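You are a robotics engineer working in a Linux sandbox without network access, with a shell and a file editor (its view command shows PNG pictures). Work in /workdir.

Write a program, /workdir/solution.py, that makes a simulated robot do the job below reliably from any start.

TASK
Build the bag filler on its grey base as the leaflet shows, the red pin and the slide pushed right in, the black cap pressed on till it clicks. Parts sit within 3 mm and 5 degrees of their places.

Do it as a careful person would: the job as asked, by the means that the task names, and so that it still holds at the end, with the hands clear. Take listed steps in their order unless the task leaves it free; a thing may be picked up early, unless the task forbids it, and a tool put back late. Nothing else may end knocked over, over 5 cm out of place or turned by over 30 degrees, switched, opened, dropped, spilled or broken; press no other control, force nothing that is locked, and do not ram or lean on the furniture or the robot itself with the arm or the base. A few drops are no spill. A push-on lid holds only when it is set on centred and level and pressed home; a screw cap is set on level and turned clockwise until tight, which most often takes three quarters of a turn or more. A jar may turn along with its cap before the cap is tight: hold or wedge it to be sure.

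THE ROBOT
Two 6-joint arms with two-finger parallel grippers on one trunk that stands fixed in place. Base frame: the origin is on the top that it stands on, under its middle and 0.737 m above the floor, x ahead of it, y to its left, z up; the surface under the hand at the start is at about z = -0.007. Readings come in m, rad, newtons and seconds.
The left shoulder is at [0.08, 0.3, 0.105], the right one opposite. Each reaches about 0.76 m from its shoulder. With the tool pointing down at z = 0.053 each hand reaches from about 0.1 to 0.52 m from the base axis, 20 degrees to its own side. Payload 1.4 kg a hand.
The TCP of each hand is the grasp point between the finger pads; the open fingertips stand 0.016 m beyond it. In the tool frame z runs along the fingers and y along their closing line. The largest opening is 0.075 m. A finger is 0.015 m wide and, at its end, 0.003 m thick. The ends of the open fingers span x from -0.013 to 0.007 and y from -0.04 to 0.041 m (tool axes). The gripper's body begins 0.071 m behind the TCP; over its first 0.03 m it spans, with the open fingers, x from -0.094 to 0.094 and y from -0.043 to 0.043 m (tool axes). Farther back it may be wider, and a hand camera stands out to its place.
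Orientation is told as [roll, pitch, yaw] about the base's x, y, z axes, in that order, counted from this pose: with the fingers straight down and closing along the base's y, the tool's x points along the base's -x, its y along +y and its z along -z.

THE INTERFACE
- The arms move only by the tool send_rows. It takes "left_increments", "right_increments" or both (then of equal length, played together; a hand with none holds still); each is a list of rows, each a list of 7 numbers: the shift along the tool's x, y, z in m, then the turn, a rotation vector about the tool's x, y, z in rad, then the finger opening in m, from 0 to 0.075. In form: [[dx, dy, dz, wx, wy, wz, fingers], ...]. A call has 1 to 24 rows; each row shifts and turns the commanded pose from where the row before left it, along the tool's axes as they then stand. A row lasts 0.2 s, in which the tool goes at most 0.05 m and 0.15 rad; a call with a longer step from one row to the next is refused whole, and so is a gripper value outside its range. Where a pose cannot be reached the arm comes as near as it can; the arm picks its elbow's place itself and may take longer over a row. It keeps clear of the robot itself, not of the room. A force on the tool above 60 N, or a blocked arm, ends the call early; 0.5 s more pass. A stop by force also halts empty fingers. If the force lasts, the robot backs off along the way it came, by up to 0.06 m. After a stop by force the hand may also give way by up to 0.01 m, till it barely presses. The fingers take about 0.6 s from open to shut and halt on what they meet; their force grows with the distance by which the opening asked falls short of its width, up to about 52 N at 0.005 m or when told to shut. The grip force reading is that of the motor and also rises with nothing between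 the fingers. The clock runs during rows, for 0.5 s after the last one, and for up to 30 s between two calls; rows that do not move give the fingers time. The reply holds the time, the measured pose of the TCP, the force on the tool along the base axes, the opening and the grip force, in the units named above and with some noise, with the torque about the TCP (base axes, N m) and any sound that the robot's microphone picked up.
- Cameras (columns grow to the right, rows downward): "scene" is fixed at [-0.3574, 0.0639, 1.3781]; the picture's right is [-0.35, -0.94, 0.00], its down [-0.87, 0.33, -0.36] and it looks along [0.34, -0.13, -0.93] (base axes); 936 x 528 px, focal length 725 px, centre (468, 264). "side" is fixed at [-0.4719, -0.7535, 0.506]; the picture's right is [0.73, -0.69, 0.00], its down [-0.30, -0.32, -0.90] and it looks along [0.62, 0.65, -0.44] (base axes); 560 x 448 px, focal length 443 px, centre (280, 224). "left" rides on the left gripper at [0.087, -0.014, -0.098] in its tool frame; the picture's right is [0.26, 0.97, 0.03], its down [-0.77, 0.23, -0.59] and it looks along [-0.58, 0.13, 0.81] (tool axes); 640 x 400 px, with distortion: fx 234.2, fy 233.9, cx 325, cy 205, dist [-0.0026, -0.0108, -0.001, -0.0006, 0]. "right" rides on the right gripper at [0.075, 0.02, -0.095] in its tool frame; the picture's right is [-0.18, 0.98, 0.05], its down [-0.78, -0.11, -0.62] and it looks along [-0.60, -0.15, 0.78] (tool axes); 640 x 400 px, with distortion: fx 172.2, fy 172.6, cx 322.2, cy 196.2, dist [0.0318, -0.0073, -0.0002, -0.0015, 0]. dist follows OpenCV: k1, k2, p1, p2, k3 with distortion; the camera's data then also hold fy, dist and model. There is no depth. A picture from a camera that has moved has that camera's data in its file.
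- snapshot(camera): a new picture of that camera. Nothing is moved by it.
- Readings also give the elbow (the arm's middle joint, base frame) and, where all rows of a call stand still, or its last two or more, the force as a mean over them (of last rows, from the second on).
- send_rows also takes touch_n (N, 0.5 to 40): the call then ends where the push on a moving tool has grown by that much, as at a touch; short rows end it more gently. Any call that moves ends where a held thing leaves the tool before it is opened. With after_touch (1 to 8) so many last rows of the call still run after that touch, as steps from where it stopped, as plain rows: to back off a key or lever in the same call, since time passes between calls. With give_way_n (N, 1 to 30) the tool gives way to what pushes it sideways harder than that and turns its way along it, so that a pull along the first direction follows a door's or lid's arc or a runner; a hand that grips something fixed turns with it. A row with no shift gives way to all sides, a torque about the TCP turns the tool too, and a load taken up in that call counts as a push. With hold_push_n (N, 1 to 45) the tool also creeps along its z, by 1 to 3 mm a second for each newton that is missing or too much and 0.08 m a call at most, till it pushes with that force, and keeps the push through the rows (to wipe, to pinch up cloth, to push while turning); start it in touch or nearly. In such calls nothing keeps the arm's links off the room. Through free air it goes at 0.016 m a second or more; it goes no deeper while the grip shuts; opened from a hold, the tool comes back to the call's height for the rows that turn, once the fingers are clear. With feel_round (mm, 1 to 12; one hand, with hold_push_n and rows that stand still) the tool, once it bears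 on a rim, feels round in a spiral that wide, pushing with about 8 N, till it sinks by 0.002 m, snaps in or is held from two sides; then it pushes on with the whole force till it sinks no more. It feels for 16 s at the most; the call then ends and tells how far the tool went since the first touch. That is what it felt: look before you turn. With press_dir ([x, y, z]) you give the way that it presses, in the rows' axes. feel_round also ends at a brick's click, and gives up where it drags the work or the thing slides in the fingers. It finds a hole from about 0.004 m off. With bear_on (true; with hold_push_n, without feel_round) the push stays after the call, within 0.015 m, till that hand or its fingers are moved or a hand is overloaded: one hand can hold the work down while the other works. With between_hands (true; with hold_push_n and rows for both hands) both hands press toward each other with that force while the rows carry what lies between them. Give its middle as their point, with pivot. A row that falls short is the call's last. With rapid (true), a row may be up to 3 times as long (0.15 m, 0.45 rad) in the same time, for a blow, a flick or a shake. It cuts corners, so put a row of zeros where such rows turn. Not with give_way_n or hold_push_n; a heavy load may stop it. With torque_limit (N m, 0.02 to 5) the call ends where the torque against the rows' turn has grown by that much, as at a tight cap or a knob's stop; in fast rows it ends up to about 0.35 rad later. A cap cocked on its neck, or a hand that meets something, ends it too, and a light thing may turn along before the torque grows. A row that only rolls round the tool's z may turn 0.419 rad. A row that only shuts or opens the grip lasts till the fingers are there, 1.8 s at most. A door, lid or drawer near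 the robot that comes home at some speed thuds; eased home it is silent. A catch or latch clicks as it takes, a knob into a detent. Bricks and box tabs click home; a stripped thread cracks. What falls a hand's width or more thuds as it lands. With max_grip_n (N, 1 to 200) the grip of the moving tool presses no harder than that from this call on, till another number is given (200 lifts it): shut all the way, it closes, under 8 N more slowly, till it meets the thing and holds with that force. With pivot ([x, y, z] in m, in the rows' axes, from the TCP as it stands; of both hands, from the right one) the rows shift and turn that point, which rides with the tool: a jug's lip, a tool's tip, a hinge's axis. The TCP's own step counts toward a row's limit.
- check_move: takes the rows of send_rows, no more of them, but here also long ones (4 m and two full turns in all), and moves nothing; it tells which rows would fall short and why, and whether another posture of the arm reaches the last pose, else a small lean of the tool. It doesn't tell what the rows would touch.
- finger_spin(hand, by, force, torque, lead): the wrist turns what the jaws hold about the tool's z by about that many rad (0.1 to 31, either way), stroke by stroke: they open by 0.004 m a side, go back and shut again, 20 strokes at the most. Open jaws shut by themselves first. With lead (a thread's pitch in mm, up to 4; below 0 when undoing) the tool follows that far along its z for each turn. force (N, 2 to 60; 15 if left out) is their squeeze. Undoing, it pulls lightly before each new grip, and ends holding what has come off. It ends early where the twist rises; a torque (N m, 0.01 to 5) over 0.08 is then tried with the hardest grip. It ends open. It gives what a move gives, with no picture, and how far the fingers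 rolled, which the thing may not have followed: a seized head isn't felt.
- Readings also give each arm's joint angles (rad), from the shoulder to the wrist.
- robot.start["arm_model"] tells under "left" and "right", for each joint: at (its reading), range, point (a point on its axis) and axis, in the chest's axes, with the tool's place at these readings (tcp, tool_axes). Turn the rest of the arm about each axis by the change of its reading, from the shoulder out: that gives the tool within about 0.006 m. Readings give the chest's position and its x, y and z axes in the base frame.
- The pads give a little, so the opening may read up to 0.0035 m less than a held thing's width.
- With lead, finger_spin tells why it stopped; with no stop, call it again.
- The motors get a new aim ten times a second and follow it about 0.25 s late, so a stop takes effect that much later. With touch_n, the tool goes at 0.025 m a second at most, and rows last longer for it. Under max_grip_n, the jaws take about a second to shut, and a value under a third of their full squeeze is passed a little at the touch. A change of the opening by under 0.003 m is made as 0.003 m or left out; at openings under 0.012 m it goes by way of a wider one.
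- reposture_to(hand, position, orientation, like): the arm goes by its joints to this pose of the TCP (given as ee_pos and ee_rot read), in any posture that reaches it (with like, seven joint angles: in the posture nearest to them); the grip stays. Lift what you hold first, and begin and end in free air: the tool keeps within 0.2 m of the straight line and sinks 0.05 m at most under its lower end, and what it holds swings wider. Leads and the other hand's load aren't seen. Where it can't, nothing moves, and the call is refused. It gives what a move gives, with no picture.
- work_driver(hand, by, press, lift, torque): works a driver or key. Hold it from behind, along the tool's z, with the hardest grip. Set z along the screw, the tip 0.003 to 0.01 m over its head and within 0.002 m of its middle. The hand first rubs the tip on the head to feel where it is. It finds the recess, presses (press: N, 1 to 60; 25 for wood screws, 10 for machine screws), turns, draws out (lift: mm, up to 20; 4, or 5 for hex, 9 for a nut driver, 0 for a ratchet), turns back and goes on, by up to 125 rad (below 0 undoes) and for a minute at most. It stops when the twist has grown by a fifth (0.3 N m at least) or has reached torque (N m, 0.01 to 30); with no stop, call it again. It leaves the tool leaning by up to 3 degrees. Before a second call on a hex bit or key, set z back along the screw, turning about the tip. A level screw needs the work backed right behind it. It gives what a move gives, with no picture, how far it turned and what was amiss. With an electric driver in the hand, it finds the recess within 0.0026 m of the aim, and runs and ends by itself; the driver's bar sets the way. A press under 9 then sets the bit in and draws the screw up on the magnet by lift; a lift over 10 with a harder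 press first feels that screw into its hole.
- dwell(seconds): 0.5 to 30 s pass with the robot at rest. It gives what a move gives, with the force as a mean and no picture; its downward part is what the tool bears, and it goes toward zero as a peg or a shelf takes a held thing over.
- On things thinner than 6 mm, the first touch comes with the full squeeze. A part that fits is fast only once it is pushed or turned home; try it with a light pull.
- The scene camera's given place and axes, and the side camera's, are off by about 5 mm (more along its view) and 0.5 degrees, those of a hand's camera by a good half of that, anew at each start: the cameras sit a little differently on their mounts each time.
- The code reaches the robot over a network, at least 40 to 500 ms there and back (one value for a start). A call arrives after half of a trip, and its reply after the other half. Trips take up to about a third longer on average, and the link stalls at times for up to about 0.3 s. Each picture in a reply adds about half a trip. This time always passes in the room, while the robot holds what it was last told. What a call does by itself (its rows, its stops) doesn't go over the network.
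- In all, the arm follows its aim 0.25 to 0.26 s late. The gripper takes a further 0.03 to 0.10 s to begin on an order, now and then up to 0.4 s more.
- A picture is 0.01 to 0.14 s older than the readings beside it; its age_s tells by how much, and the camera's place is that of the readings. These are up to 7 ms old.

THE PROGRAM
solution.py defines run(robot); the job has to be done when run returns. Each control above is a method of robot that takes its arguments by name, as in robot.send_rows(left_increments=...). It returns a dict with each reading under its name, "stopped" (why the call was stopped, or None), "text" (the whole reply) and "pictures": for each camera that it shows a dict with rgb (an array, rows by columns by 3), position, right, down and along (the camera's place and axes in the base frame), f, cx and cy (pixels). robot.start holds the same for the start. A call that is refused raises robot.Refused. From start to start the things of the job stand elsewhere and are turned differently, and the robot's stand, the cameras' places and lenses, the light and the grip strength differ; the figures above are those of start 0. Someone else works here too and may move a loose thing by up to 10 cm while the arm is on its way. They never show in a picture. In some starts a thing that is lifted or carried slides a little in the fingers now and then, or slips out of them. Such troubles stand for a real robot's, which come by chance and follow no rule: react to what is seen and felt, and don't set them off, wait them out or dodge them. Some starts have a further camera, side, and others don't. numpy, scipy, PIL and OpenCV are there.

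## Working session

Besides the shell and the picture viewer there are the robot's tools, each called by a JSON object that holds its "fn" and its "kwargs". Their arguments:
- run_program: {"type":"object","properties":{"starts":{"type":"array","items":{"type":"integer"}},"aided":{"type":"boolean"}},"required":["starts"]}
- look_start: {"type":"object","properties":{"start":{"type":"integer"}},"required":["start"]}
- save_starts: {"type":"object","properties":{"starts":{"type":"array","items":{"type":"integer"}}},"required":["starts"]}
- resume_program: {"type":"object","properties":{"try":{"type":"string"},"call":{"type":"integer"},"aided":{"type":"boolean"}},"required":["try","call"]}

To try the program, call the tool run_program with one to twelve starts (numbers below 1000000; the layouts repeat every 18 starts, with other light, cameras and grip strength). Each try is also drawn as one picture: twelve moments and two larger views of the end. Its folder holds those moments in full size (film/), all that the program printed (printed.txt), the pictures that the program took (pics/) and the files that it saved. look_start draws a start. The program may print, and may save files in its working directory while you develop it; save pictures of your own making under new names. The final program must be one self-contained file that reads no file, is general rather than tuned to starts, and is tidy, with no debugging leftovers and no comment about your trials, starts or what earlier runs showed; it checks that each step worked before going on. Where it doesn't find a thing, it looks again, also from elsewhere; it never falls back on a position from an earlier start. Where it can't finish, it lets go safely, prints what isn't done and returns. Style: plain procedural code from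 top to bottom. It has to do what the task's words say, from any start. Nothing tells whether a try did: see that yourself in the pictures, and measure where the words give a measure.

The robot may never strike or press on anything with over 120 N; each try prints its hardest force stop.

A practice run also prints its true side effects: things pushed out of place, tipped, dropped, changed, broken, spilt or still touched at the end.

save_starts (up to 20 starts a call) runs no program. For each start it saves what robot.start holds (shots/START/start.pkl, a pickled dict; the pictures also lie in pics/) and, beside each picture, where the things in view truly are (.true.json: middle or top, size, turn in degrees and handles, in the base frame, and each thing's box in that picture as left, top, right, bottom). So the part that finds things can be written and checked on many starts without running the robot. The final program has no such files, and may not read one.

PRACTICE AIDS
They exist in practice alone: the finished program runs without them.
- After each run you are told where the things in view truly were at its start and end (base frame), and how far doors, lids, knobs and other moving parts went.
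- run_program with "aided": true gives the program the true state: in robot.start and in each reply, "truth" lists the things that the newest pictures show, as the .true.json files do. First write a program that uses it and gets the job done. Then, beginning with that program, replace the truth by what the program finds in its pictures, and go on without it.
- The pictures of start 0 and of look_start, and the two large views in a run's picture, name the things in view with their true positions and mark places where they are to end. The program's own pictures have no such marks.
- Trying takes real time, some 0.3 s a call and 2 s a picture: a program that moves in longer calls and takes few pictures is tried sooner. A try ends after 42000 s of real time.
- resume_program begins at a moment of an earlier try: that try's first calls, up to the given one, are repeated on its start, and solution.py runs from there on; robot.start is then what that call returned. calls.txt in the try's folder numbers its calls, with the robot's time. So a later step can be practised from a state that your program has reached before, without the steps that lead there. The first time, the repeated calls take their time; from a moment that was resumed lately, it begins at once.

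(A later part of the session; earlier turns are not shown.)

```bash
cd /workdir/dev; cat p7_move.py p12_main.py
```

```text
# ---------------------------------------------------------------- moving

PARKED = np.array([0.0, -0.15, -0.85, 1.1, 0.0, 0.0])
LOOKOUT = np.array([0.0, -0.2, 0.0, 1.47, 0.0, 0.0])
HIGH = 0.22
STIFFNESS = np.array([80.0, 80, 80, 10, 10, 10])
MOST_SAG = spread(12, 12, 15, 4.5, 4.5, 4.5)
SHAKE = np.radians([0.4, 0.8, -0.8, 0.8, -0.5, 0.5])
FADING = np.array([1.6, 1.3, 1.1, 0.9, 0.7, 0.5, 0.3, 0])


def take_in(world, reply):
    world["reply"] = reply
    for sound in re.findall(r"\b(snap|click|pop)\b", reply["text"]):
        world["clicked"] = sound != "pop"
    for hand in HANDS:
        note_hand(world, hand, read_pose(reply, hand))
        world["opening"][hand] = reply[hand + "_opening"]


def lose(world, name, how):
    """Notes where a part has left the fingers against the plan, and breaks off the work on it with a RuntimeError."""
    world["fallen"][name] = where(world, name)[:2, 3]
    forget(world, name)
    raise RuntimeError(f"the {name} {how}")


def check_holds(world):
    for hand in HANDS:
        if held_by(world, hand) and world["opening"][hand] < 0.5 * world["held width"]:
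            lose(world, held_by(world, hand), "has slipped out of the fingers")


def aims_for(world, hand, joints, leads=0.0):
    """The poses to command for true joint angles, with these leads and the one that bears the held part."""
    held = held_by(world, hand)
    middle = apply(world["value"][held], BODY[held]["skin"].mean(0)) if held else np.zeros(3)
    leads = leads + torques_for(hand, joints, middle, UP * WEIGHT.get(held, 0)) / STIFFNESS
    return tool_pose(ROOT[hand], np.clip(joints - joint_error(world, hand) - droop(hand, joints) + leads, LOWEST, HIGHEST))


def shaking(sizes):
    """Leads that go to and fro from row to row, which keeps the joints from sticking."""
    return np.outer(sizes * (-1.0) ** np.arange(len(sizes)), SHAKE)


def sag(world, hand):
    """How far the commanded pose lies beyond the one that should hold the hand where it is."""
    return between(aims_for(world, hand, true_joints(world, hand)), world["aim"][hand])


def row_lengths(steps):
    return np.maximum(np.linalg.norm(steps[:, :3], axis=1) / 0.045, np.linalg.norm(steps[:, 3:], axis=1) / 0.135)


def send(world, hand, aims):
    """Commands the poses, one a row, with further rows where a step is too long. Gives what was amiss, or None."""
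    before = np.concatenate([world["aim"][hand][None], aims[:-1]])
    steps = between(before, aims)
    counts = (row_lengths(steps) / 1.05).astype(int) + 1
    aims = np.concatenate([nudged(pose, step * np.arange(1, count + 1)[:, None] / count)
                           for pose, step, count in zip(before, steps, counts)])
    for first in range(0, len(aims), 24):
        poses = np.concatenate([world["aim"][hand][None], aims[first:first + 24]])
        rows = np.c_[between(np.eye(4), inv(poses[:-1]) @ poses[1:]), np.full(len(poses) - 1, world["jaws"][hand])]
        try:
            reply = world["robot"].send_rows(**{hand + "_increments": rows.tolist()})
        except world["robot"].Refused:
            return "refused"
        take_in(world, reply)
        amiss = reply["stopped"] or ("out of reach" if "out of reach" in reply["text"] else None)
        world["aim"][hand] = world["read"][hand] if amiss else poses[-1]
        check_holds(world)
        if amiss:
            return amiss
    return None


def paced(world, hand, legs, pace):
    """The poses to command, row by row, for legs that are dense lists of true joint angles. Rests between legs."""
    aims, last = [], world["aim"][hand]
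    for leg in legs:
        poses = np.concatenate([last[None], aims_for(world, hand, leg)])
        steps = between(poses[:-1], poses[1:])
        lengths = row_lengths(steps)
        ends = np.cumsum(lengths + 1e-9)
        stops = np.linspace(0, ends[-1], int(ends[-1] / pace) + 2)[1:]
        index = np.minimum(np.searchsorted(ends, stops), len(ends) - 1)
        share = 1 - (ends[index] - stops) / (lengths[index] + 1e-9)
        aims += [last] * bool(aims) + list(nudged(poses[index], steps[index] * share[:, None]))
        last = aims[-1]
    return np.array(aims)


def straight(world, hand, end):
    """Joint angles along the tool's straight way to a pose."""
    start = where(world, hand)
    return joints_for(root(world, hand), nudged(start, np.linspace(0, 1, 25)[1:, None] * between(start, end)))


def missed_by(world, hand, pose):
    """How far the hand is from the pose, with a degree counted as a millimetre and a half."""
    miss = between(where(world, hand), pose)
    return np.linalg.norm(miss * [1, 1, 1, 0.085, 0.085, 0.085])


def glide(world, hand, pose, within=1.5 * MM, pace=0.5):
    """Goes straight to the pose and settles there with a fading shake, making up for the sag. Tells whether it is there.

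    The commanded pose is then reckoned without that sag, so that later moves make up for it too."""
    ahead = np.zeros(6)
    for count in range(1, 5):
        leg = straight(world, hand, pose)
        if not reachable(world, hand, leg).all():
            return False
        aims = np.concatenate([paced(world, hand, [leg], pace), aims_for(world, hand, leg[-1], shaking(FADING))])
        if send(world, hand, nudged(aims, ahead)):
            return False
        ahead += (np.clip(sag(world, hand), -MOST_SAG, MOST_SAG) - ahead) / np.sqrt(count)
        if missed_by(world, hand, pose) < within + MM * (count - 1):
            world["aim"][hand] = nudged(world["aim"][hand], -ahead)
            return True
    return False


def set_jaws(world, hand, opening):
    if opening != world["jaws"][hand]:
        world["jaws"][hand] = opening
        send(world, hand, world["aim"][hand][None])


def travel(world, hand, goal, opening=None):
    """Takes the arm round all obstacles to the joint angles. Tells whether it got there.

    For a new opening, the fingers close before the move or open after it."""
    opening = world["jaws"][hand] if opening is None else opening
    set_jaws(world, hand, min(opening, world["jaws"][hand]))
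    for _ in range(3):
        if (np.abs(sag(world, hand)) > MOST_SAG).any():
            world["aim"][hand] = nudged(world["aim"][hand], -sag(world, hand))
        corners = route(world, hand, goal)
        if corners is not None:
            legs = [densely(a, b) for a, b in zip(corners, corners[1:])]
            if not send(world, hand, paced(world, hand, legs, 1.0)):
                set_jaws(world, hand, opening)
                return True
    return False


def rise(world, hand):
    """Lifts the hand straight up over all loose things; it leans outward as far as the wrist needs."""
    start, joints = where(world, hand), true_joints(world, hand)
    lean = max(0.0, joints[1:4].sum() - 1.22) * np.array([np.sin(joints[0]), -np.cos(joints[0]), 0])
    return start[2, 3] > HIGH or glide(world, hand, nudged(start, np.r_[0, 0, HIGH - start[2, 3], lean]), 0.02)


def park(world, hand):
    """Raises the arm and swings it away from the work, out of the other one's way. Tells whether it did."""
    now, options = true_joints(world, hand), PARKED + np.outer(np.arange(-4, 5) * 0.3, np.eye(6)[0])
    busy = np.linspace(shoulder(OTHER[hand]), where(world, "base")[:3, 3], 6)
    nearest = np.linalg.norm((tool_pose(root(world, hand), options)[:, None, :3, 3] - busy)[..., :2], axis=2).min(1)
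    free = room(world, hand, options, carried_by(world, hand, 0.075), surroundings(world) + other_arm(world, hand))
    costs = 8 * np.maximum(0.3 - nearest, 0) + 200 * np.maximum(0.045 - free, 0) + 0.2 * np.abs(options[:, 0] - now[0])
    return any(np.abs(now - goal).max() < 0.1 or travel(world, hand, goal) for goal in options[np.argsort(costs)[:3]])


def exert(world, hand, poses, forces=np.zeros(3), point=np.zeros(3), shake=0.0):
    """Commands true tool poses, one a row, with the lead that makes a point of the tool press with the forces.

    Gives what was amiss, or None."""
    joints = joints_for(root(world, hand), np.array(poses))
    if not reachable(world, hand, joints, -0.15).all():
        return "out of reach"
    leads = torques_for(hand, joints, point, forces) / STIFFNESS + shaking(shake * np.ones(len(poses)))
    return send(world, hand, aims_for(world, hand, joints, leads))


# ---------------------------------------------------------------- the job

def plan_step(world, name):
    """The part to move next and the plan for that: this one, or first a loose one that is much in its way."""
    seed = world["dice"].integers(1000)
    plan = plan_carry({**world, "dice": np.random.default_rng(seed)}, name)
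    ends = np.array([where(world, name), goal_of(world, name)])[:, :3, 3]
    options = [(plan["cost"], name, plan)]
    for other in loose_parts(world) if plan["cost"] > 7.5 else ():
        if other != name and gaps([(BODY[other], where(world, other))], ends, 0.0, 0.2) < 0.11:
            without = {**at_readings(world, world["read"]), "dice": np.random.default_rng(seed)}
            forget(without, other)
            cost = plan_carry(without, name)["cost"] + 1
            if cost < plan["cost"]:
                aside = plan_carry(world, other, ends)
                options.append((cost + 0.3 * aside["cost"], other, aside))
    return min(options, key=lambda option: option[0])[1:]


def move_on(world, name):
    """Takes one part, and puts it in its place, on a spot for a better grip, or out of this one's way.

    Tells whether it stayed in the fingers. One that slips out over its place is taken to have fallen into it."""
    moved, plan = plan_step(world, name)
    log(moved, plan["hand"], f'cost {plan["cost"]:.1f}', "spots", len(plan["spots"]), inv(plan["grip"]["pose"])[:3, 3] * 1e3, plan["grip"]["pose"][:3, 2], plan["grip"]["pose"][:3, 1])
    part, hand, tool, kept = PARTS[name], plan["hand"], where(world, moved) @ plan["twist"] @ plan["grip"]["pose"], True
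    try:
        if np.isfinite(plan["cost"]) and park(world, OTHER[hand]) and pick(world, moved, plan):
            deliver(world, moved, plan)
        else:
            world["failed"][hand].append(tool)
    except RuntimeError as trouble:
        print(trouble)
        log(trouble)
        kept, off = False, np.linalg.norm((where(world, name) - goal_of(world, name))[:2, 3])
        if moved == name and off < 0.03 + part["depth"] * (name == "pin"):
            believe(world, name, part["parent"], part["pose"], spread(2, 2, 2, 3, 3, 3))
            world["doubtful"].discard(name)
    if moved != name:
        locate(world, moved)
    return kept


def build_in(world, name):
    """Works at the part until it sits in its place. Tells whether it does."""
    part = PARTS[name]
    world.update(failed={hand: [] for hand in HANDS}, clicked=False)
    for attempt in range(12):
        if world["parent"][name] == "table":
            check_table(world)
            if not known(world, "base") or not locate(world, name):
                return False
            if name == "column" and not find_hole(world):
                continue
        kept = move_on(world, name)
        if world["parent"][name] != "table" and seat(world, name, HANDS if kept else (), min(1 + 0.15 * attempt, 1.6)):
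            rest_on(world, name, part["parent"], part["pose"], spread(1, 1, 0.5, 0.7, 0.7, 1))
            world["built"].append(name)
            return True
    return False


def still_home(world, name):
    """Looks again whether a built part sits in its place, and puts it right if it doesn't. Tells whether it does."""
    part = PARTS[name]
    slack = spread(*(3 * np.abs(part["pose"][:3, :3] @ part["push"])), 0, 0, 0) if part["force"] else spread(4, 4, 2, 4, 4, 5)
    for hands, leeway in ((HANDS, 1), (["left"], 1.2), (["right"], 1.4)):
        believe(world, name, part["parent"], part["pose"], spread(0.7, 0.7, 0.4, 0.7, 0.7, 0.7) + slack / 3 * bool(part["force"]))
        if inspect(world, name, [side_view(world, name, hands)], slack) and misfit(world, name) < leeway:
            log("still", name, off_goal(world, name), misfit(world, name))
            return True
        log("NOT still", name, off_goal(world, name), misfit(world, name))
        if part["force"]:
            return push_home(world, name)
    world["built"].remove(name)
    forget(world, name)
    return build_in(world, name)


def build(world):
    """Does the job. Gives the names of the parts that are not in place."""
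    for name in survey(world):
        print(f"the {name} was not found at first")
    for name in PARTS:
        if not (known(world, "base") and build_in(world, name) and (name != "pin" or still_home(world, "dish"))):
            return [name for name in PARTS if name not in world["built"]]
    return [name for name in ("pin", "slide") if not still_home(world, name)]


def run(robot):
    world = new_world(robot)
    undone = build(world)
    for hand in HANDS:
        if not park(world, hand):
            rise(world, hand)
    print("not in place: " + ", ".join(undone) if undone else "the bag filler is built")
```

```bash
cd /workdir/dev; cat p11_steps.py
```

```text
# ---------------------------------------------------------------- taking and setting down

PADS = np.array([0, 0, 0.008])


def rest_on(world, name, parent, pose, deviations):
    """Makes the thing ride on the parent, and takes in that it lies in this pose there, within the deviations."""
    attach(world, name, parent)
    learn(world, errors_of(name), between(world["value"][name], pose), deviations)


def squeeze(world, hand, name, grip):
    """Shuts the fingers on the part, which centres it between them. Tells whether they hold it."""
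    set_jaws(world, hand, 0.0)
    if not -4 * MM < world["opening"][hand] - grip["width"] < 3 * MM:
        if world["opening"][hand] < grip["width"] / 2:
            forget(world, name)
        return False
    attach(world, name, hand)
    world["held width"] = world["opening"][hand]
    doubt(world, name, spread(0.7, 3, 0.7, 4, 1.5, 4), PADS)
    held = world["value"][name]
    grip_now = held @ grip["pose"]
    rows = np.array([np.r_[0, 1, 0, np.cross(PADS - held[:3, 3], (0, 1, 0))], np.eye(6)[3], np.eye(6)[5]])
    learn(world, rows @ errors_of(name), np.array([-apply(grip_now, PADS)[1], -grip_now[2, 1], grip_now[0, 1]]), [0.4 * MM, 0.015, 0.015])
    return True


def see_held(world, views, name):
    """Finds how the part lies between the fingers, where it may have slid. Tells whether the pictures show it."""
    fall = DOWN @ where(world, world["parent"][name])[:3, :3] * [1, 0, 1]
    doubt(world, name, spread(0.7, 0.15, 0.7, 0.4, 2, 0.4), PADS)
    slid = [unsure(world, name, spread(3.5, 0.3, 3.5, 1, 7, 1), far * MM * fall, PADS) for far in (2, 14, 27)]
    return recognise(world, views, [name], slid)


def soundly_held(world, name, plan):
    """Whether both pads still bear on the part."""
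    pads = np.array([(0, side * plan["grip"]["width"] / 2, 0.009) for side in FINGER])
    return (abs(world["opening"][plan["hand"]] - plan["grip"]["width"]) < 4 * MM
            and distance(BODY[name], apply(inv(world["value"][name]), pads)).max() < 3 * MM)


def clings(world, hand, name, held):
    """Whether the part, which was held in this pose, has stayed on one of the opened fingers."""
    view, matches = see(world, hand), []
    for side in FINGER:
        trial, moved = at_readings(world, world["read"]), side * (world["opening"][hand] - world["held width"]) / 2
        believe(trial, name, hand, shift(0, moved, 0) @ held, spread(1, 1, 1, 1.5, 1.5, 1.5))
        matches.append(fit(trial, view, shapes_of([name]))[0])
    log(" clings?", np.array(matches) * 100, fit(world, view, shapes_of([name]))[0] * 100)
    return max(matches) > 0.58 and max(matches) > fit(world, view, shapes_of([name]))[0] + 0.15


def let_go(world, hand, opening, parent="table"):
    """Eases the arm, opens the hand and draws it back. A part that comes along is put back and wiped off the finger."""
    name, start = held_by(world, hand), where(world, hand)
    held = world["value"].get(name)
    send(world, hand, np.array([world["read"][hand]] * 2))
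    if name:
        attach(world, name, parent)
        doubt(world, name, spread(1, 1, 1, 1.5, 1.5, 1.5))
    set_jaws(world, hand, opening)
    glide(world, hand, where(world, hand) @ BACK, 0.012, 0.4)
    for force in (18, 24, 30):
        if not (name and clings(world, hand, name, held)):
            break
        glide(world, hand, start, 3 * MM, 0.3)
        exert(world, hand, [start] * 12, np.outer(np.sin(np.linspace(0, np.pi, 12)), force * DOWN), PADS, 0.5)
        glide(world, hand, start @ BACK, 0.012, 0.4)


def approach(world, hand, pose, opening):
    """Travels to a little above the pose, so that the arm's sag does no harm. Tells whether it got there."""
    joints = joints_for(root(world, hand), pose)
    return reachable(world, hand, joints) and any(travel(world, hand, joints - raised * np.eye(6)[1], opening)
                                                  for raised in (0.04, 0.015))


def pick(world, name, plan):
    """Takes the part as planned and lifts it. Tells whether the hand has it."""
    hand, grip, parent = plan["hand"], plan["grip"], world["parent"][name]
    world["value"][name] = world["value"][name] @ plan["twist"]
    if not approach(world, hand, where(world, name) @ grip["pose"] @ BACK, grip["opening"]):
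        return False
    for back in (0.045, 0.022):
        glide(world, hand, where(world, name) @ grip["pose"] @ shift(0, 0, -back), 4 * MM)
        if not recognise(world, [see(world, hand)], [name], [unsure(world, name, spread(6, 6, 0.5, 0.5, 0.5, 5))]):
            glide(world, hand, where(world, name) @ grip["pose"] @ BACK, 8 * MM)
            return False
    if glide(world, hand, where(world, name) @ grip["pose"], pace=0.3) and squeeze(world, hand, name, grip):
        plan["origin"], start = where(world, name), where(world, hand)
        glide(world, hand, shift(plan["lift"]) @ start, 8 * MM, 0.3)
        view = see(world, hand)
        if see_held(world, [view], name) or not edge_pieces(world, view, shapes_of([name])):
            return True
        glide(world, hand, shift(0.05 * plan["lift"]) @ start, 3 * MM, 0.2)
    let_go(world, hand, grip["opening"], parent)
    return False


def bring(world, name, hand, pose):
    """Carries the part to the pose, and looks on the way whether it has slid. Tells whether it is there."""
    park(world, OTHER[hand])
    for raised in (0.13, 0):
        joints = joints_for(root(world, hand), pose @ inv(world["value"][name])) - raised * np.eye(6)[1]
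        there = reachable(world, hand, joints) and travel(world, hand, joints)
        if there and raised:
            see_held(world, [see(world, hand)], name)
    return there


def set_down(world, name, plan):
    """Puts the held part on the planned spot, or on another, or back where it came from, or else on what is under it."""
    hand, lift = plan["hand"], UP * 0.04
    for spots in (plan["spots"], free_spots(world, name), plan["origin"][None], free_spots(world, name, True)):
        spot = destination(world, name, plan, spots, lift) if len(spots) else None
        if spot is not None and bring(world, name, hand, shift(0.7 * lift) @ spot):
            see_held(world, [see(world, hand)], name)
            tool = spot @ inv(world["value"][name])
            glide(world, hand, shift(0, 0, 0.012) @ tool)
            exert(world, hand, [shift(0, 0, z * MM) @ tool for z in np.linspace(10, -4, 8)], shake=FADING / 2)
            return let_go(world, hand, plan["grip"]["opening"])
    for _ in range(5):
        gap = room(world, hand, true_joints(world, hand)[None], carried_by(world, hand, 0.075), surroundings(world))[0]
        glide(world, hand, shift(0, 0, -max(gap, 0)) @ where(world, hand), 5 * MM)
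    let_go(world, hand, plan["grip"]["opening"])
    lose(world, name, "had to be set down where it was")


# ---------------------------------------------------------------- putting a part in its place

def mouth_of(world, name, plan):
    """The pose of the part's leading end as it begins to enter, and how deep it goes in from there while it is held."""
    part, goal, way = PARTS[name], goal_of(world, name), way_out(world, name)
    entry = goal @ plan["short"]
    depth = part["depth"] - (entry - goal)[:3, 3] @ way
    return shift(way * depth) @ entry @ shift(part["tip"]), depth


def tool_for(world, name, plan, height):
    """The tool pose that holds the part's leading end so far out from the mouth of its place."""
    return shift(way_out(world, name) * height) @ mouth_of(world, name, plan)[0] @ inv(world["value"][name] @ shift(PARTS[name]["tip"]))


def height_over(world, name, plan):
    """How far the part's leading end is out from the mouth of its place."""
    return (apply(where(world, name), PARTS[name]["tip"]) - mouth_of(world, name, plan)[0][:3, 3]) @ way_out(world, name)


def sight(world, name, plan):
    """Looks at the held part and at its place with both hands' cameras. Tells whether both are where they should be."""
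    hand = plan["hand"]
    glide(world, hand, tool_for(world, name, plan, 0.7 * HOVER), 3 * MM)
    views = [see(world, hand)]
    seen = int(see_work(world, views[0]))
    for _ in range(2 - seen):
        mouth, depth = mouth_of(world, name, plan)
        points = mouth[:3, 3] + np.outer([-0.005, 0.015], way_out(world, name))
        across = unit(np.cross((where(world, views[0]["camera"]) - mouth)[:3, 3], UP))
        seated = tool_for(world, name, plan, -depth)
        avoid = (gripper(seated, 0.075) + gripper(seated @ BACK, 0.075) + [(BODY[name], goal_of(world, name))]
                 + [(CAMERA, pose @ world["mount"][hand]) for pose in (seated, seated @ BACK)])
        view = look_at(world, [OTHER[hand]], points, [across + 0.4 * UP, -across + 0.4 * UP], 0.15, avoid)
        if view and see_work(world, view):
            views, seen = [view] + views, seen + 1
    if not seen:
        locate(world, "base")
        return False
    return see_held(world, views, name) and missed_by(world, hand, tool_for(world, name, plan, 0.7 * HOVER)) < 0.03


def insert(world, name, plan, attempt):
    """Enters one edge of the leaning part, draws it against the wall, rights it and works it in. Tells whether it is."""
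    hand, part, way = plan["hand"], PARTS[name], way_out(world, name)
    mouth, depth = mouth_of(world, name, plan)
    grip = world["value"][name] @ shift(part["tip"])
    sides = part["sides"] @ where(world, "base")[:3, :3].T * np.sign(part["reach"])
    toward = sides[np.argsort(sides @ (mouth[:3, 3] - shoulder(hand)))[attempt % len(sides)]]
    axis, offset = np.cross(way, toward) * np.sign(part["reach"]) * part["lean"], part["lean"] * 0.033

    def poses(start, end, count):
        """From one to another height, shift toward the wall and share of the lean."""
        return [nudged(mouth, np.r_[way * up + toward * aside, axis * lean]) @ inv(grip)
                for up, aside, lean in np.linspace(start, end, count)]

    above = abs(part["reach"]) * part["lean"] + 4 * MM
    if not glide(world, hand, poses((above, -offset, 1), (0, 0, 0), 1)[0], 0.8 * MM):
        log(" unsteady", off_goal(world, name))
        return False
    log(" hover", off_goal(world, name))
    down, drag, point, rising = -2.5 * way, 0.6 * toward, grip[:3, 3], np.linspace(0, 1, 8)[:, None]
    exert(world, hand, poses((above, -offset, 1), (-4 * MM, -offset, 1), 10), shake=0.8)
    log(" touch", off_goal(world, name))
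    if part["lean"]:
        level = height_over(world, name, plan)
        exert(world, hand, poses((level - 2 * MM, -offset, 1), (level - MM, MM, 1), 8), (0.6 * down + drag) * rising, point, 0.8)
        log(" drag ", off_goal(world, name))
        level = height_over(world, name, plan)
        exert(world, hand, poses((level - MM, MM, 1), (level - 2 * MM, 0.5 * MM, -0.15), 12), 0.8 * down + drag, point, 0.8)
        log(" erect", off_goal(world, name))
    for force in (0.4, 1, 2, 4):
        level = height_over(world, name, plan)
        end = max(level - 0.03 if level < -3 * MM else level - 6 * MM, -depth - MM)
        exert(world, hand, poses((level - MM, 0, 0), (end, 0, 0), 12), force * down, point, 0.8)
        if name == "pin":
            see_work(world, see(world, hand))
        log(" push ", off_goal(world, name), world["reply"][hand + "_wrist_force"])
        gained = level - height_over(world, name, plan)
        if level - gained < 1 * MM - depth or (gained < 1 * MM and level > -3 * MM):
            break
    exert(world, hand, [where(world, hand)] * 6, 0.6 * down, point, FADING[2:] / 2)
    log(" relax", off_goal(world, name))
    return level - gained + depth < min(8 * MM, 0.6 * depth)


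def deliver(world, name, plan):
    """Puts the held part in its place and lets go of it; where this grip won't do, it is set down instead."""
    hand = plan["hand"]
    for attempt in range(0 if len(plan["spots"]) else 5):
        entry = destination(world, name, plan, *entries(world, name))
        if entry is None or not soundly_held(world, name, plan):
            log("grip won't do", entry is None)
            break
        plan["short"] = inv(goal_of(world, name)) @ entry
        hover = tool_for(world, name, plan, HOVER)
        if missed_by(world, hand, hover) > 0.025 and not bring(world, name, hand, hover @ world["value"][name]):
            log("not brought")
            break
        if sight(world, name, plan):
            if insert(world, name, plan, attempt):
                return let_go(world, hand, plan["grip"]["opening"], PARTS[name]["parent"])
            out = way_out(world, name) * (HOVER - height_over(world, name, plan))
            glide(world, hand, shift(out) @ where(world, hand), 6 * MM, 0.2)
    log("set down")
    if "short" in plan:
        world["failed"][hand].append(tool_for(world, name, plan, -mouth_of(world, name, plan)[1]))
    set_down(world, name, plan)


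# ---------------------------------------------------------------- checking a part and pushing it home

def misfit(world, name):
    """How far the part is out of its place, in shares of what may pass."""
    part, pose, goal, middle = PARTS[name], where(world, name), goal_of(world, name), BODY[name]["middle"]
    offsets = inv(goal @ part["turns"]) @ pose
    offset = offsets[np.trace(offsets, axis1=1, axis2=2).argmax()]
    angles = between(np.eye(4), offset)[3:5 if len(part["turns"]) > 4 else 6]
    limits = (2.6 - np.abs(part["push"]) * (1.0 if part["force"] else 0.6)) * MM
    return max(np.abs((apply(offset, middle) - middle) / limits).max(), np.linalg.norm(angles) / np.radians(4))


def inspect(world, name, views, slack):
    """Finds how the part lies at its place. Tells whether the pictures show it there."""
    views = [view for view in views if view and see_work(world, view)]
    raised = where(world, PARTS[name]["parent"])[:3, :3].T @ way_out(world, name) * PARTS[name]["depth"] / 2
    others = [unsure(world, name, slack), unsure(world, name, 2 * slack, raised)]
    return bool(views) and recognise(world, views, [name], others) and has_colour(world, views, name)


def side_view(world, name, hands):
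    """A picture of the part from across the way that it is pushed in."""
    sides = (where(world, "base") @ about_z(2 if name in ("pin", "slide") else 8))[:, :3, 0] + 0.6 * UP
    button = apply(where(world, name), PARTS[name]["button"] + np.outer([0, 0.008], PARTS[name]["push"]))
    return look_at(world, hands, button if PARTS[name]["force"] else outline_of(world, name), sides, 0.13 + BODY[name]["radius"] / 2)


def press_options(world, hand, name, wrists):
    """For each set of wrist angles: the cost of pushing with them, the fingers' touching point, and the joint angles at
    the end and at the start of the push."""
    part = PARTS[name]
    start, end = apply(where(world, name), part["button"]), apply(goal_of(world, name), part["button"])
    direction = goal_of(world, name)[:3, :3] @ part["push"]
    swing = np.arctan2(*(end - shoulder(hand))[1::-1])
    axes = tool_pose(root(world, hand), np.c_[np.tile([swing, 0, 0], (len(wrists), 1)), wrists])[:, :3, :3]
    inward = direction @ axes
    tips = (np.tanh(inward * [5, 5, 0]) * [6, 2.5, 0] + [0, 0, 16]) * MM
    joints = joints_for(root(world, hand), np.array([pose_of(axes, point - (axes @ tips[..., None])[..., 0])
                                        for point in (end, start - 0.02 * direction)]))
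    leads = torques_for(hand, joints[0], tips, part["force"] * direction) / STIFFNESS
    spare = joint_room(np.array([joints[0], joints[1], joints[0] + leads]) - joint_error(world, hand)).min(0)
    costs = (2 * (1 - inward[:, 2]) + 6 * np.abs(leads[:, 3:]).sum(1) + 8 * np.abs(leads[:, :3]).sum(1)
             + 3 * np.maximum(0.25 - spare, 0) + ((joints[0] / [4, 3, 9, 9, 2.5, 3.5]) ** 2).sum(1))
    return np.where((spare > 0.04) & (inward[:, 2] > 0.3), costs, np.inf), tips, joints


def plan_press(world, hand, name):
    """The best way for the shut fingertips to push the part home: its cost, the tool's last pose, the touching point."""
    carried, plan = hand_balls(world, hand, 0.0), {"hand": hand, "cost": np.inf}
    wrists = world["dice"].uniform([0.1, -1.3, -1.8], [2.4, 1.3, 1.8], (6000, 3))
    for width in (0.12, 0.04, 0):
        costs, tips, joints = press_options(world, hand, name, wrists)
        best = np.argsort(costs)[:min(900, np.isfinite(costs).sum())]
        if not len(best):
            break
        tools = tool_pose(root(world, hand), joints[0, best])
        free = np.minimum(*[room(world, hand, stage[best], carried, surroundings(world, [name])) for stage in joints])
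        beside = gaps([(BODY[name], goal_of(world, name))], apply(tools, carried[carried[:, 2] < 0.005, :3]), 0.0)
        costs = costs[best] + 2 * shortage(free, 0.012) + failure_costs(world, hand, tools)
        costs[np.minimum(free, beside) < 2 * MM] = np.inf
        if costs.min() < plan["cost"]:
            plan.update(cost=costs.min(), tool=tools[costs.argmin()], tip=tips[best[costs.argmin()]])
        wrists = wrists[best[costs.argmin()]] + world["dice"].normal(0, width, (500, 3)) * [1, 1, 2]
    return plan


def press(world, name, plan, force):
    """Pushes the part home with the shut fingertips, harder and harder, until it clicks or the force is reached.

    Tells whether the push could be made as planned."""
    part, hand, axes, tip = PARTS[name], plan["hand"], plan["tool"][:3, :3], plan["tip"]
    direction = goal_of(world, name)[:3, :3] @ part["push"]

    def touching(pose, gap):
        return pose_of(axes, apply(pose, part["button"]) - axes @ tip - gap * direction)

    if not (park(world, OTHER[hand]) and approach(world, hand, touching(where(world, name), 0.02), 0.0)):
        log("no press")
        return False
    glide(world, hand, shift(0, 0, 4 * MM) @ touching(where(world, name), 0.015), 4 * MM)
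    view = see(world, hand)
    see_work(world, view)
    recognise(world, [view], [name])
    start, end = touching(where(world, name), 0.005), touching(goal_of(world, name), 0)
    if missed_by(world, hand, start) > 0.03 or not glide(world, hand, start, 0.8 * MM):
        log("press unsteady")
        return False
    before = 0
    log(" press", hand, plan["cost"], direction @ axes, between(end, where(world, hand)) * U)
    amiss = exert(world, hand, nudged(start, np.linspace(0, 1, 12)[:, None] * between(start, end)), shake=0.8)
    while before < force and not amiss and not world["clicked"]:
        log("   ", before, between(end, where(world, hand)) * U, world["reply"][hand + "_wrist_force"])
        forces = np.linspace(before, min(before + (8 if before < 30 else 4), force), 6)
        amiss, before = exert(world, hand, [end] * 6, np.outer(forces, direction), tip, 0.5), forces[-1]
    log("   ", before, between(end, where(world, hand)) * U, world["reply"][hand + "_wrist_force"])
    if not amiss:
        exert(world, hand, [end] * 6, np.outer(np.linspace(before, 0, 6), direction), tip)
    glide(world, hand, shift(0, 0, 5 * MM) @ touching(goal_of(world, name), 0.025), 8 * MM)
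    along = np.abs(part["pose"][:3, :3] @ part["push"])
    believe(world, name, part["parent"], part["pose"], spread(*(0.7 + 2 * along), 1, 1, 1))
    doubt(world, "base", spread(1, 1, 0, 0, 0, 0.7))
    return not amiss


def push_home(world, name):
    """Presses the part until it clicks, if it is the cap, or else is seen to be right in. Tells whether it is."""
    part = PARTS[name]
    along, rear = np.abs(part["pose"][:3, :3] @ part["push"]), (part["button"] + BODY[name]["middle"]) / 2
    for attempt in range(4):
        aside = np.cross(apply(inv(goal_of(world, name)) @ where(world, name), rear) - rear, part["push"])
        plan = min([plan_press(world, hand, name) for hand in HANDS], key=lambda option: option["cost"])
        if np.linalg.norm(aside) > 6 * MM or not np.isfinite(plan["cost"]):
            log("no push", aside, plan["cost"])
            break
        if not press(world, name, plan, part["force"] + 1.5 * attempt):
            world["failed"][plan["hand"]].append(plan["tool"])
        seen = inspect(world, name, [side_view(world, name, HANDS)], spread(*(0.5 + 4 * along), 1, 1, 1))
        log("pressed", off_goal(world, name), misfit(world, name))
        if world["clicked"] if name == "cap" else seen and misfit(world, name) < 0.85 + 0.2 * attempt:
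            return True
    return False


def seat(world, name, hands, leeway):
    """Checks the part at its place, first from where these hands are, and pushes it home where it has to be.

    Tells whether it sits right."""
    slack, pushed = spread(2, 4, 2, 2, 2, 2) if name == "pin" else spread(4, 4, 4, 6, 6, 6), PARTS[name]["force"] > 0
    doubt(world, "base", spread(0.7, 0.7, 0, 0, 0, 0.3))
    seen = inspect(world, name, [see(world, hand) for hand in hands], slack)
    for hand in HANDS:
        log("let go", seen, off_goal(world, name), misfit(world, name))
        if not seen or (misfit(world, name) > 1 and not pushed):
            doubt(world, name, slack / 4)
            seen |= inspect(world, name, [side_view(world, name, [hand])], slack)
    if name == "cap" and world["clicked"]:
        return True
    if not seen:
        forget(world, name)
    return seen and (push_home(world, name) if pushed else misfit(world, name) < leeway)
```

```bash
cd /workdir/dev; cat p10_find.py
```

```text
# ---------------------------------------------------------------- finding things anywhere on the table
# A colour is a range of three logarithms, taken against the table: brightness, red over green and blue over green.

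GREY = [(-0.15, 0.12), (-0.12, 0.25)]
PATCHES = {
    "leaflet": ((0, -22, 132), 160, [(-9, 9)] + GREY),
    "hopper": ((0, 0, 60), 35, [(-0.9, 9), (0.45, 9), (-9, -0.3)]),
    "lid": ((0, 0, 8), 42, [(0.3, 9)] + GREY),
    "board": ((0, 0, 8), 135, [(-0.7, 9), (0.1, 0.4), (-0.8, -0.2)]),
    "base": ((0, 0, 11), 70, [(-1.3, 0.1), (-0.15, 0), (0.13, 0.3)]),
    "spout": ((0, 0, 40), 22, [(-0.9, 9), (-0.05, 0.45), (-9, -0.7)]),
    "slide": ((0, 5, 15), 35, [(0.25, 9)] + GREY),
    "head": ((70, 0, 35), 35, [(-2, 9), (-9, -0.45), (-0.2, 0.4)]),
    "pin": ((0, 0, 7.5), 7, [(-1.2, 9), (0.6, 9), (-1.3, 0.7)]),
    "cap": ((0, 0, 8), 11, [(-9, -0.55)] + GREY),
    "dish": ((0, 0, 10), 40, [(-0.7, 9)] + GREY),
    "cover": ((0, 0, 8), 28, [(-9, 9)] + GREY),
    "column": ((0, 0, 104), 13, [(-9, -0.45)] + GREY),
}
SURE = {"leaflet": 0.27, "board": 0.3, "pin": 0.3, "column": 0.4, "head": 0.42, "spout": 0.42}
LEAST_COLOUR = {"pin": 0.12, "cap": 0.2, "spout": 0.15, "hopper": 0.15, "lid": 0.3}
ALIKE_UPSIDE_DOWN = ("dish", "cap")
CRADLED = shift(-0.0705, -0.126, 0.024) @ turn(0, -np.pi / 2)
TOPS = {"base": 12 * MM, "board": 8 * MM}
ROLLING_ROOM = 0.12
CELL = 0.005
TOP = np.stack(np.meshgrid(np.arange(-27, 135) * CELL, np.arange(-141, 177) * CELL, 0, indexing="ij"), -1)[:, :, 0]


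def prepared(world, view):
    """The view with its camera's pose, what may block it, the table's colour and its edges.

    None where it shows too little of the table, or where it is not yet known well which way the camera looked."""
    then = {**world, "read": view["read"]}
    view = {**view, "eye": where(then, view["camera"]), "things": blockers(then, view)}
    table = apply(where(world, "table"), TOP[27:125:3, 60:300 if known(world, "leaflet") else 225:3].reshape(-1, 3))
    pixels = project(view, apply(inv(view["eye"]), table))
    seen = in_picture(view, pixels) & unhidden(view["eye"][:3, 3], table, view["things"] + surroundings(world)[-2:-1])
    swivel = influence(then, view["camera"])[3:]
    if seen.sum() < 10 or np.trace(swivel @ world["cov"] @ swivel.T) > np.radians(2) ** 2:
        return None
    return {**view, "table tone": np.median(sample(view["tone"], pixels[None, seen])[0], 0),
            "directions": edge_directions(view["tone"], 0.4)}


def usable(world, views):
    return [view for view in (prepared(world, view) for view in views) if view]


def clarity(view, points):
    """The pixels of the points, and how clearly the view shows them, from 0 to 1."""
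    eye = view["eye"][:3, 3]
    pixels = project(view, apply(inv(view["eye"]), points))
    seen = in_picture(view, pixels)
    seen[seen] = unhidden(eye, points[seen], view["things"])
    return pixels, seen * np.minimum(view["f"][0] * 2 * MM / np.linalg.norm(points - eye, axis=1), 1) ** 2


def likeness(view, name, pixels):
    """How much the pixels have the colour of the thing's patch, from 0 to 1."""
    logs = 2 * np.log(np.maximum(sample(view["tone"], pixels), 1) / view["table tone"])
    colours = np.dstack([logs.max(2), logs[..., 0] - logs[..., 1], logs[..., 2] - logs[..., 1]])
    low, high = np.array(PATCHES[name][2]).T
    return np.exp(-(((colours - np.clip(colours, low, high)) / [0.17, 0.09, 0.09]) ** 2).sum(-1))


def past(view, name):
    """The view, with the thing not counted among those that block it."""
    return {**view, "things": [thing for thing in view["things"] if thing[0] is not BODY[name]]}


def collar_contrast(views, pose):
    """By what logarithm the column's collar is darker than its shaft; a middling value where no view shows them."""
    points = np.array([(x, y, z) for x, z in ((10, 70), (10, 128), (13, 104)) for y in range(-6, 7, 2)]) * MM
    contrasts, weights = [0.45], [0.05]
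    for view in views:
        faces = pose @ about_z(4)
        face = faces[(faces[:, :3, 0] @ (view["eye"] - pose)[:3, 3]).argmax()]
        pixels, clear = clarity(past(view, "column"), apply(face, points))
        below, above, collar = 2 * np.log(np.maximum(sample(view["tone"], pixels.reshape(3, -1, 2)).mean((1, 2)), 1))
        contrasts.append(min(below, above) - collar)
        weights.append(clear.min())
    return np.average(contrasts, weights=weights)


def has_colour(world, views, name):
    """Whether the pictures show enough of the thing's colour, in full light or in shade, where it is believed to be."""
    if name == "column":
        return collar_contrast(usable(world, views), where(world, name)) > 0.3
    surplus = 0.0
    for view in usable(world, views) if name in LEAST_COLOUR else ():
        pixels, weights = clarity(past(view, name), apply(where(world, name), BODY[name]["inside"][:200]))
        alike = [likeness({**view, "table tone": light * view["table tone"]}, name, pixels[None])[0] for light in (1, 0.6)]
        surplus += (np.max(alike, 0) ** 0.25 - LEAST_COLOUR[name]) @ weights
    return surplus >= 0


def nearness(world, name, points):
    """A weight that is less for points far from where the thing has fallen, if it has."""
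    if name not in world["fallen"]:
        return 1.0
    return 0.5 + 0.5 * np.exp(-(np.linalg.norm(points[..., :2] - world["fallen"][name], axis=-1) / 0.22) ** 4)


def likely_tiles(world, name, views, height, width):
    """Middles of squares at this height where the views show the thing's colour and bent edges, the best first."""
    points = apply(where(world, "table"), TOP.reshape(-1, 3) + UP * (height + 3 * MM))
    coarse, size, sums = points.reshape(TOP.shape)[1::3, 1::3], PATCHES[name][1] * MM / CELL, 0
    plumb = points.reshape(TOP.shape)[:, :, None] - np.linspace(0, height - 2 * MM, 3)[:, None] * UP
    if "wall" in world and symmetry(name) > 4:
        world = {**world, "wall": world["wall"] + ROLLING_ROOM}
    open_table = gaps(surroundings(world, ["board", "base"])[:-1], plumb, 0.0, 0.01) > 6 * MM
    for view in views:
        pixels = project(view, apply(inv(view["eye"]), points)).reshape(TOP.shape[:2] + (2,))
        weights = clarity(view, coarse.reshape(-1, 3))[1].reshape(coarse.shape[:2]).repeat(3, 0).repeat(3, 1)
        weights = weights / (1 if view["camera"] != "scene camera" else 3)
        unexplained = open_table & (cv2.erode(weights, np.ones((5, 5))) > 0)
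        length = np.hypot(*cv2.split(view["directions"]))[..., None]
        strong = blurred(np.dstack([view["directions"], length]) * length ** 2, 1.2)
        edges = blurred(sample(strong, pixels) * unexplained[..., None], 0.8 * size)
        bent = edges[..., 2] - np.linalg.norm(edges[..., :2], axis=2)
        sums = sums + np.dstack([likeness(view, name, pixels) * weights, bent * weights, weights])
    inner, outer = (means[..., :2] / (means[..., 2:] + 0.1) for means in (blurred(sums, 0.5 * size), blurred(sums, 1.3 * size)))
    heat = ((inner[..., 0] - 0.6 * outer[..., 0]) * np.tanh(inner[..., 1] / 0.08) * open_table).ravel() * nearness(world, name, points)
    for other, furthest in (("base", 0.75), ("board", 0.95)):
        if known(world, other):
            heat = heat * (1 - (np.linalg.norm(points - where(world, other)[:3, 3], axis=1) / furthest) ** 4).clip(0)
    points = points[np.argsort(-heat)[:(heat > max(0.01, 0.2 * heat.max())).sum()]]
    tiles = np.c_[np.round(points[:, :2] / width) * width, points[:, 2] - 3 * MM]
    return tiles[np.sort(np.unique(tiles.round(3), axis=0, return_index=True)[1])]


def best_views(views, point, radius):
    """The clearest view of the scene camera and the clearest of the hands' for a thing there, each with its weight."""
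    around = point + 0.012 * UP + np.vstack([np.zeros(3), about_z(6)[:, :3, 0] * 0.7 * radius])
    rated = sorted([(clarity(view, around)[1].mean(), view) for view in views], key=lambda pair: -pair[0])
    scene, hands = ([pair for pair in rated if (pair[1]["camera"] == "scene camera") == kind] for kind in (True, False))
    return [pair for pair in scene[:1] + hands[:2] if pair[0] > max(0.1, 0.4 * rated[0][0])]


def rough_poses(world, name, rated, rest, spot, step):
    """Poses near the spot in which the thing's edges run most like those in the views, each with its score."""
    body, patch = BODY[name], np.array(PATCHES[name][0]) * MM
    moves = np.stack(np.meshgrid(*[np.arange(-8, 9) * step] * 2, 0), -1).reshape(-1, 3)
    moves[:, 2] = top_under(world, spot + moves) * (name in PARTS)
    alike = symmetry(name) if abs(rest[2, 2]) > 0.99 else 1
    headings = np.arange(-2, -1.1, 0.05) if name == "leaflet" else np.arange(0, 6.28 / alike, 0.3 if alike > 4 else 0.1)
    poses = shift(spot) @ turn(2, headings) @ shift(-apply(rest, patch)) @ rest
    scores = np.zeros((len(poses), len(moves)))
    for weight, view in rated:
        to_camera = inv(view["eye"]).astype(np.float32)
        blur = min(8.0, 0.55 * step * view["f"][0] / np.linalg.norm(apply(to_camera, spot)))
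        directions = blurred(view["directions"], blur) * np.hypot(1, blur / 1.6)
        ray = unit(spot - view["eye"][:3, 3])
        things = [(other, pose) for other, pose in view["things"] if other["radius"] + 1.5 * body["radius"]
                  > np.linalg.norm(np.cross(ray, apply(pose, other["middle"]) - spot))] * int(body["radius"] > 0.09)
        for i, pose in enumerate(poses):
            edges = visible_edges(view, view["eye"], body, pose, [(body, pose)] + things, 120)
            if len(edges[0]) > 11:
                moved = apply(to_camera @ pose, edges[0]) + (moves @ to_camera[:3, :3].T)[:, None]
                normals = edge_pixels(view, view["eye"], pose, *edges)[1]
                scores[i] += weight * edge_agreement(directions, project(view, moved), normals)
    elsewhere, found = np.linalg.norm(moves - moves[scores.max(0).argmax()], axis=1) > 5 * step, []
    for share, count in ((scores, 3), (scores * elsewhere, 1)):
        best = share.max(1) / sum(weight for weight, _ in rated)
        tops = np.flatnonzero((best >= np.roll(best, 1)) & (best >= np.roll(best, -1)) & (best > 0.8 * best.max()))
        found += [(best[i], shift(moves[share[i].argmax()]) @ poses[i]) for i in tops[np.argsort(-best[tops])][:count]]
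    return found


def evidence(name, rated, pose):
    """How well the edges in the views agree with the thing's, and how well its colour does; 1 leaves little doubt."""
    body, (patch, radius, _) = BODY[name], PATCHES[name]
    inside = apply(pose, body["inside"][np.linalg.norm(body["inside"] / MM - patch, axis=1) < 1.2 * radius][:60])
    moves = np.stack(np.meshgrid(*[np.arange(-3, 4)] * 2), -1).reshape(-1, 1, 2)
    ratings = np.zeros((len(rated), 2))
    for i, (_, view) in enumerate(rated):
        edges = visible_edges(view, view["eye"], body, pose, [(body, pose)] + past(view, name)["things"])
        if len(edges[0]) > 11:
            pixels, normals, _ = edge_pixels(view, view["eye"], pose, *edges)
            agreement = edge_agreement(view["directions"], pixels + moves, normals) - 1.6 / np.sqrt(len(normals))
            pixels, weights = clarity(past(view, name), inside)
            colours = likeness(view, name, pixels[None] + moves[agreement.argmax()])[0]
            ratings[i] = agreement.max(), colours @ weights / (weights.sum() + 1e-6)
    edges, colour = np.average(ratings, 0, [weight for weight, _ in rated])
    colour = (colour + ratings[:, 1].max()) / 2
    return edges / (0.85 + 0.45 / len(rated)) / SURE.get(name, 0.5), min(1.0, colour + 0.4)


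def try_pose(world, name, rated, pose, slack):
    """Fits the thing to the views from this pose. Gives how well it agrees with them, and the world with that fit.

    The base's own edges and grey may pass for a shiny part, and any long edge for the column without its collar."""
    trial, body = at_readings(world, rated[0][1]["read"]), BODY[name]
    tilt = 12 if name in world["fallen"] else {"head": 7, "pin": 3, "column": 1}.get(name, 0.3) + 4 * (abs(pose[2, 2]) < 0.99)
    believe(trial, name, "table", inv(where(world, "table")) @ pose, spread(300, 300, 0.5 * tilt, 0, 0, 0))
    doubt(trial, name, spread(0, 0, 0, tilt, tilt, 3), apply(trial["value"][name], body["middle"]))
    relative = influence(trial, name) - influence(trial, rated[0][1]["camera"])
    learn(trial, moving(relative, apply(pose, body["middle"]))[:2], np.zeros(2), [slack] * 2)
    if not recognise(trial, [view for _, view in rated], [name]):
        return 0.0, world
    quality = np.prod(evidence(name, rated, where(trial, name)))
    if name in SHINY and top_under(trial, where(trial, name)[None, :3, 3])[0] == TOPS["base"]:
        quality *= 0.5
    if name == "column":
        quality *= np.clip(0.4 + collar_contrast([view for _, view in rated], where(trial, name)), 0.3, 1.3)
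    return quality, at_readings(trial, world["read"])


def top_under(world, points):
    """The height over the table of the board or the base under each point; 0 where there is neither."""
    heights = np.zeros(len(points))
    for name, height in TOPS.items():
        if known(world, name):
            heights[distance(BODY[name], apply(inv(where(world, name)), points) * [1, 1, 0] + 4 * MM * UP) < 0] = height
    return heights


def loose_parts(world):
    return [name for name in PARTS if world["parent"][name] == "table" and known(world, name)]


def vacant(world, name, pose, slack):
    """Whether the thing could lie in this pose: neither sunk in another one nor within the bore of a loose part."""
    others, middle = placed(world, ["board"]) * (name != "board") + STAND, apply(pose, BODY[name]["middle"])
    bores = [where(world, other)[:3, 3] for other in loose_parts(world) if other in ("spout", "slide", "cover", "hopper")]
    return (gaps(others, apply(pose, BODY[name]["inside"][:600]), 0.0) > -slack
            and all(np.linalg.norm((bore - middle)[:2]) > 0.015 for bore in bores))


def find(world, name, views, enough=0.4, rounds=5):
    """Searches the views for a thing whose place is not known. Gives how well it agrees with them; 0 if not found."""
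    body, views = BODY[name], usable(world, views)
    patch, step = np.array(PATCHES[name][0]) * MM, np.clip(body["radius"] / 14, 2.5 * MM, 0.01)
    searches, best = [], (enough, None)
    if name == "pin" and known(world, "board"):
        pose = where(world, "board") @ CRADLED
        rated = best_views(views, pose[:3, 3], body["radius"])
        if rated and evidence(name, rated, pose)[1] > 0.8:
            believe(world, name, "board", CRADLED, spread(2, 3, 1, 2, 1, 4))
            attach(world, name, "table")
            return 0.9
    for unusual, rest in enumerate(rest_poses(name) if views else []):
        tiles = likely_tiles(world, name, views, apply(rest, patch)[2], 16 * step)
        tumbled = name in world["fallen"] and name not in ALIKE_UPSIDE_DOWN
        later, trust = (0, 1.0) if not unusual else (0.5, 0.92) if tumbled else (3.5, 0.75)
        searches += [(i + later, trust, rest, tiles[8 * i:8 * i + 8]) for i in range(2 if unusual else rounds)]
    for order, trust, rest, tiles in sorted(searches, key=lambda search: search[0]):
        if order >= rounds or best[0] > (1 - 0.04 * order if trust > 0.9 else 0.6):
            continue
        guesses = []
        for spot in tiles:
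            rated = best_views(views, spot, body["radius"])
            for score, pose in rough_poses(world, name, rated, rest, spot, step) if rated else []:
                if vacant(world, name, pose, step + 2 * MM):
                    guesses.append((trust * score / SURE.get(name, 0.5) * evidence(name, rated, pose)[1], pose))
        for score, pose in sorted(guesses, key=lambda guess: -guess[0])[:7]:
            rated = best_views(views, apply(pose, patch), body["radius"])
            if rated and score > 0.2 + 0.6 * best[0]:
                quality, fitted = try_pose(world, name, rated, pose, 0.5 * step + 2 * MM)
                best = max(best, (trust * quality * nearness(world, name, pose[:3, 3]), fitted), key=lambda result: result[0])
    world.update(best[1] or {})
    return best[0] if best[1] else 0.0
```

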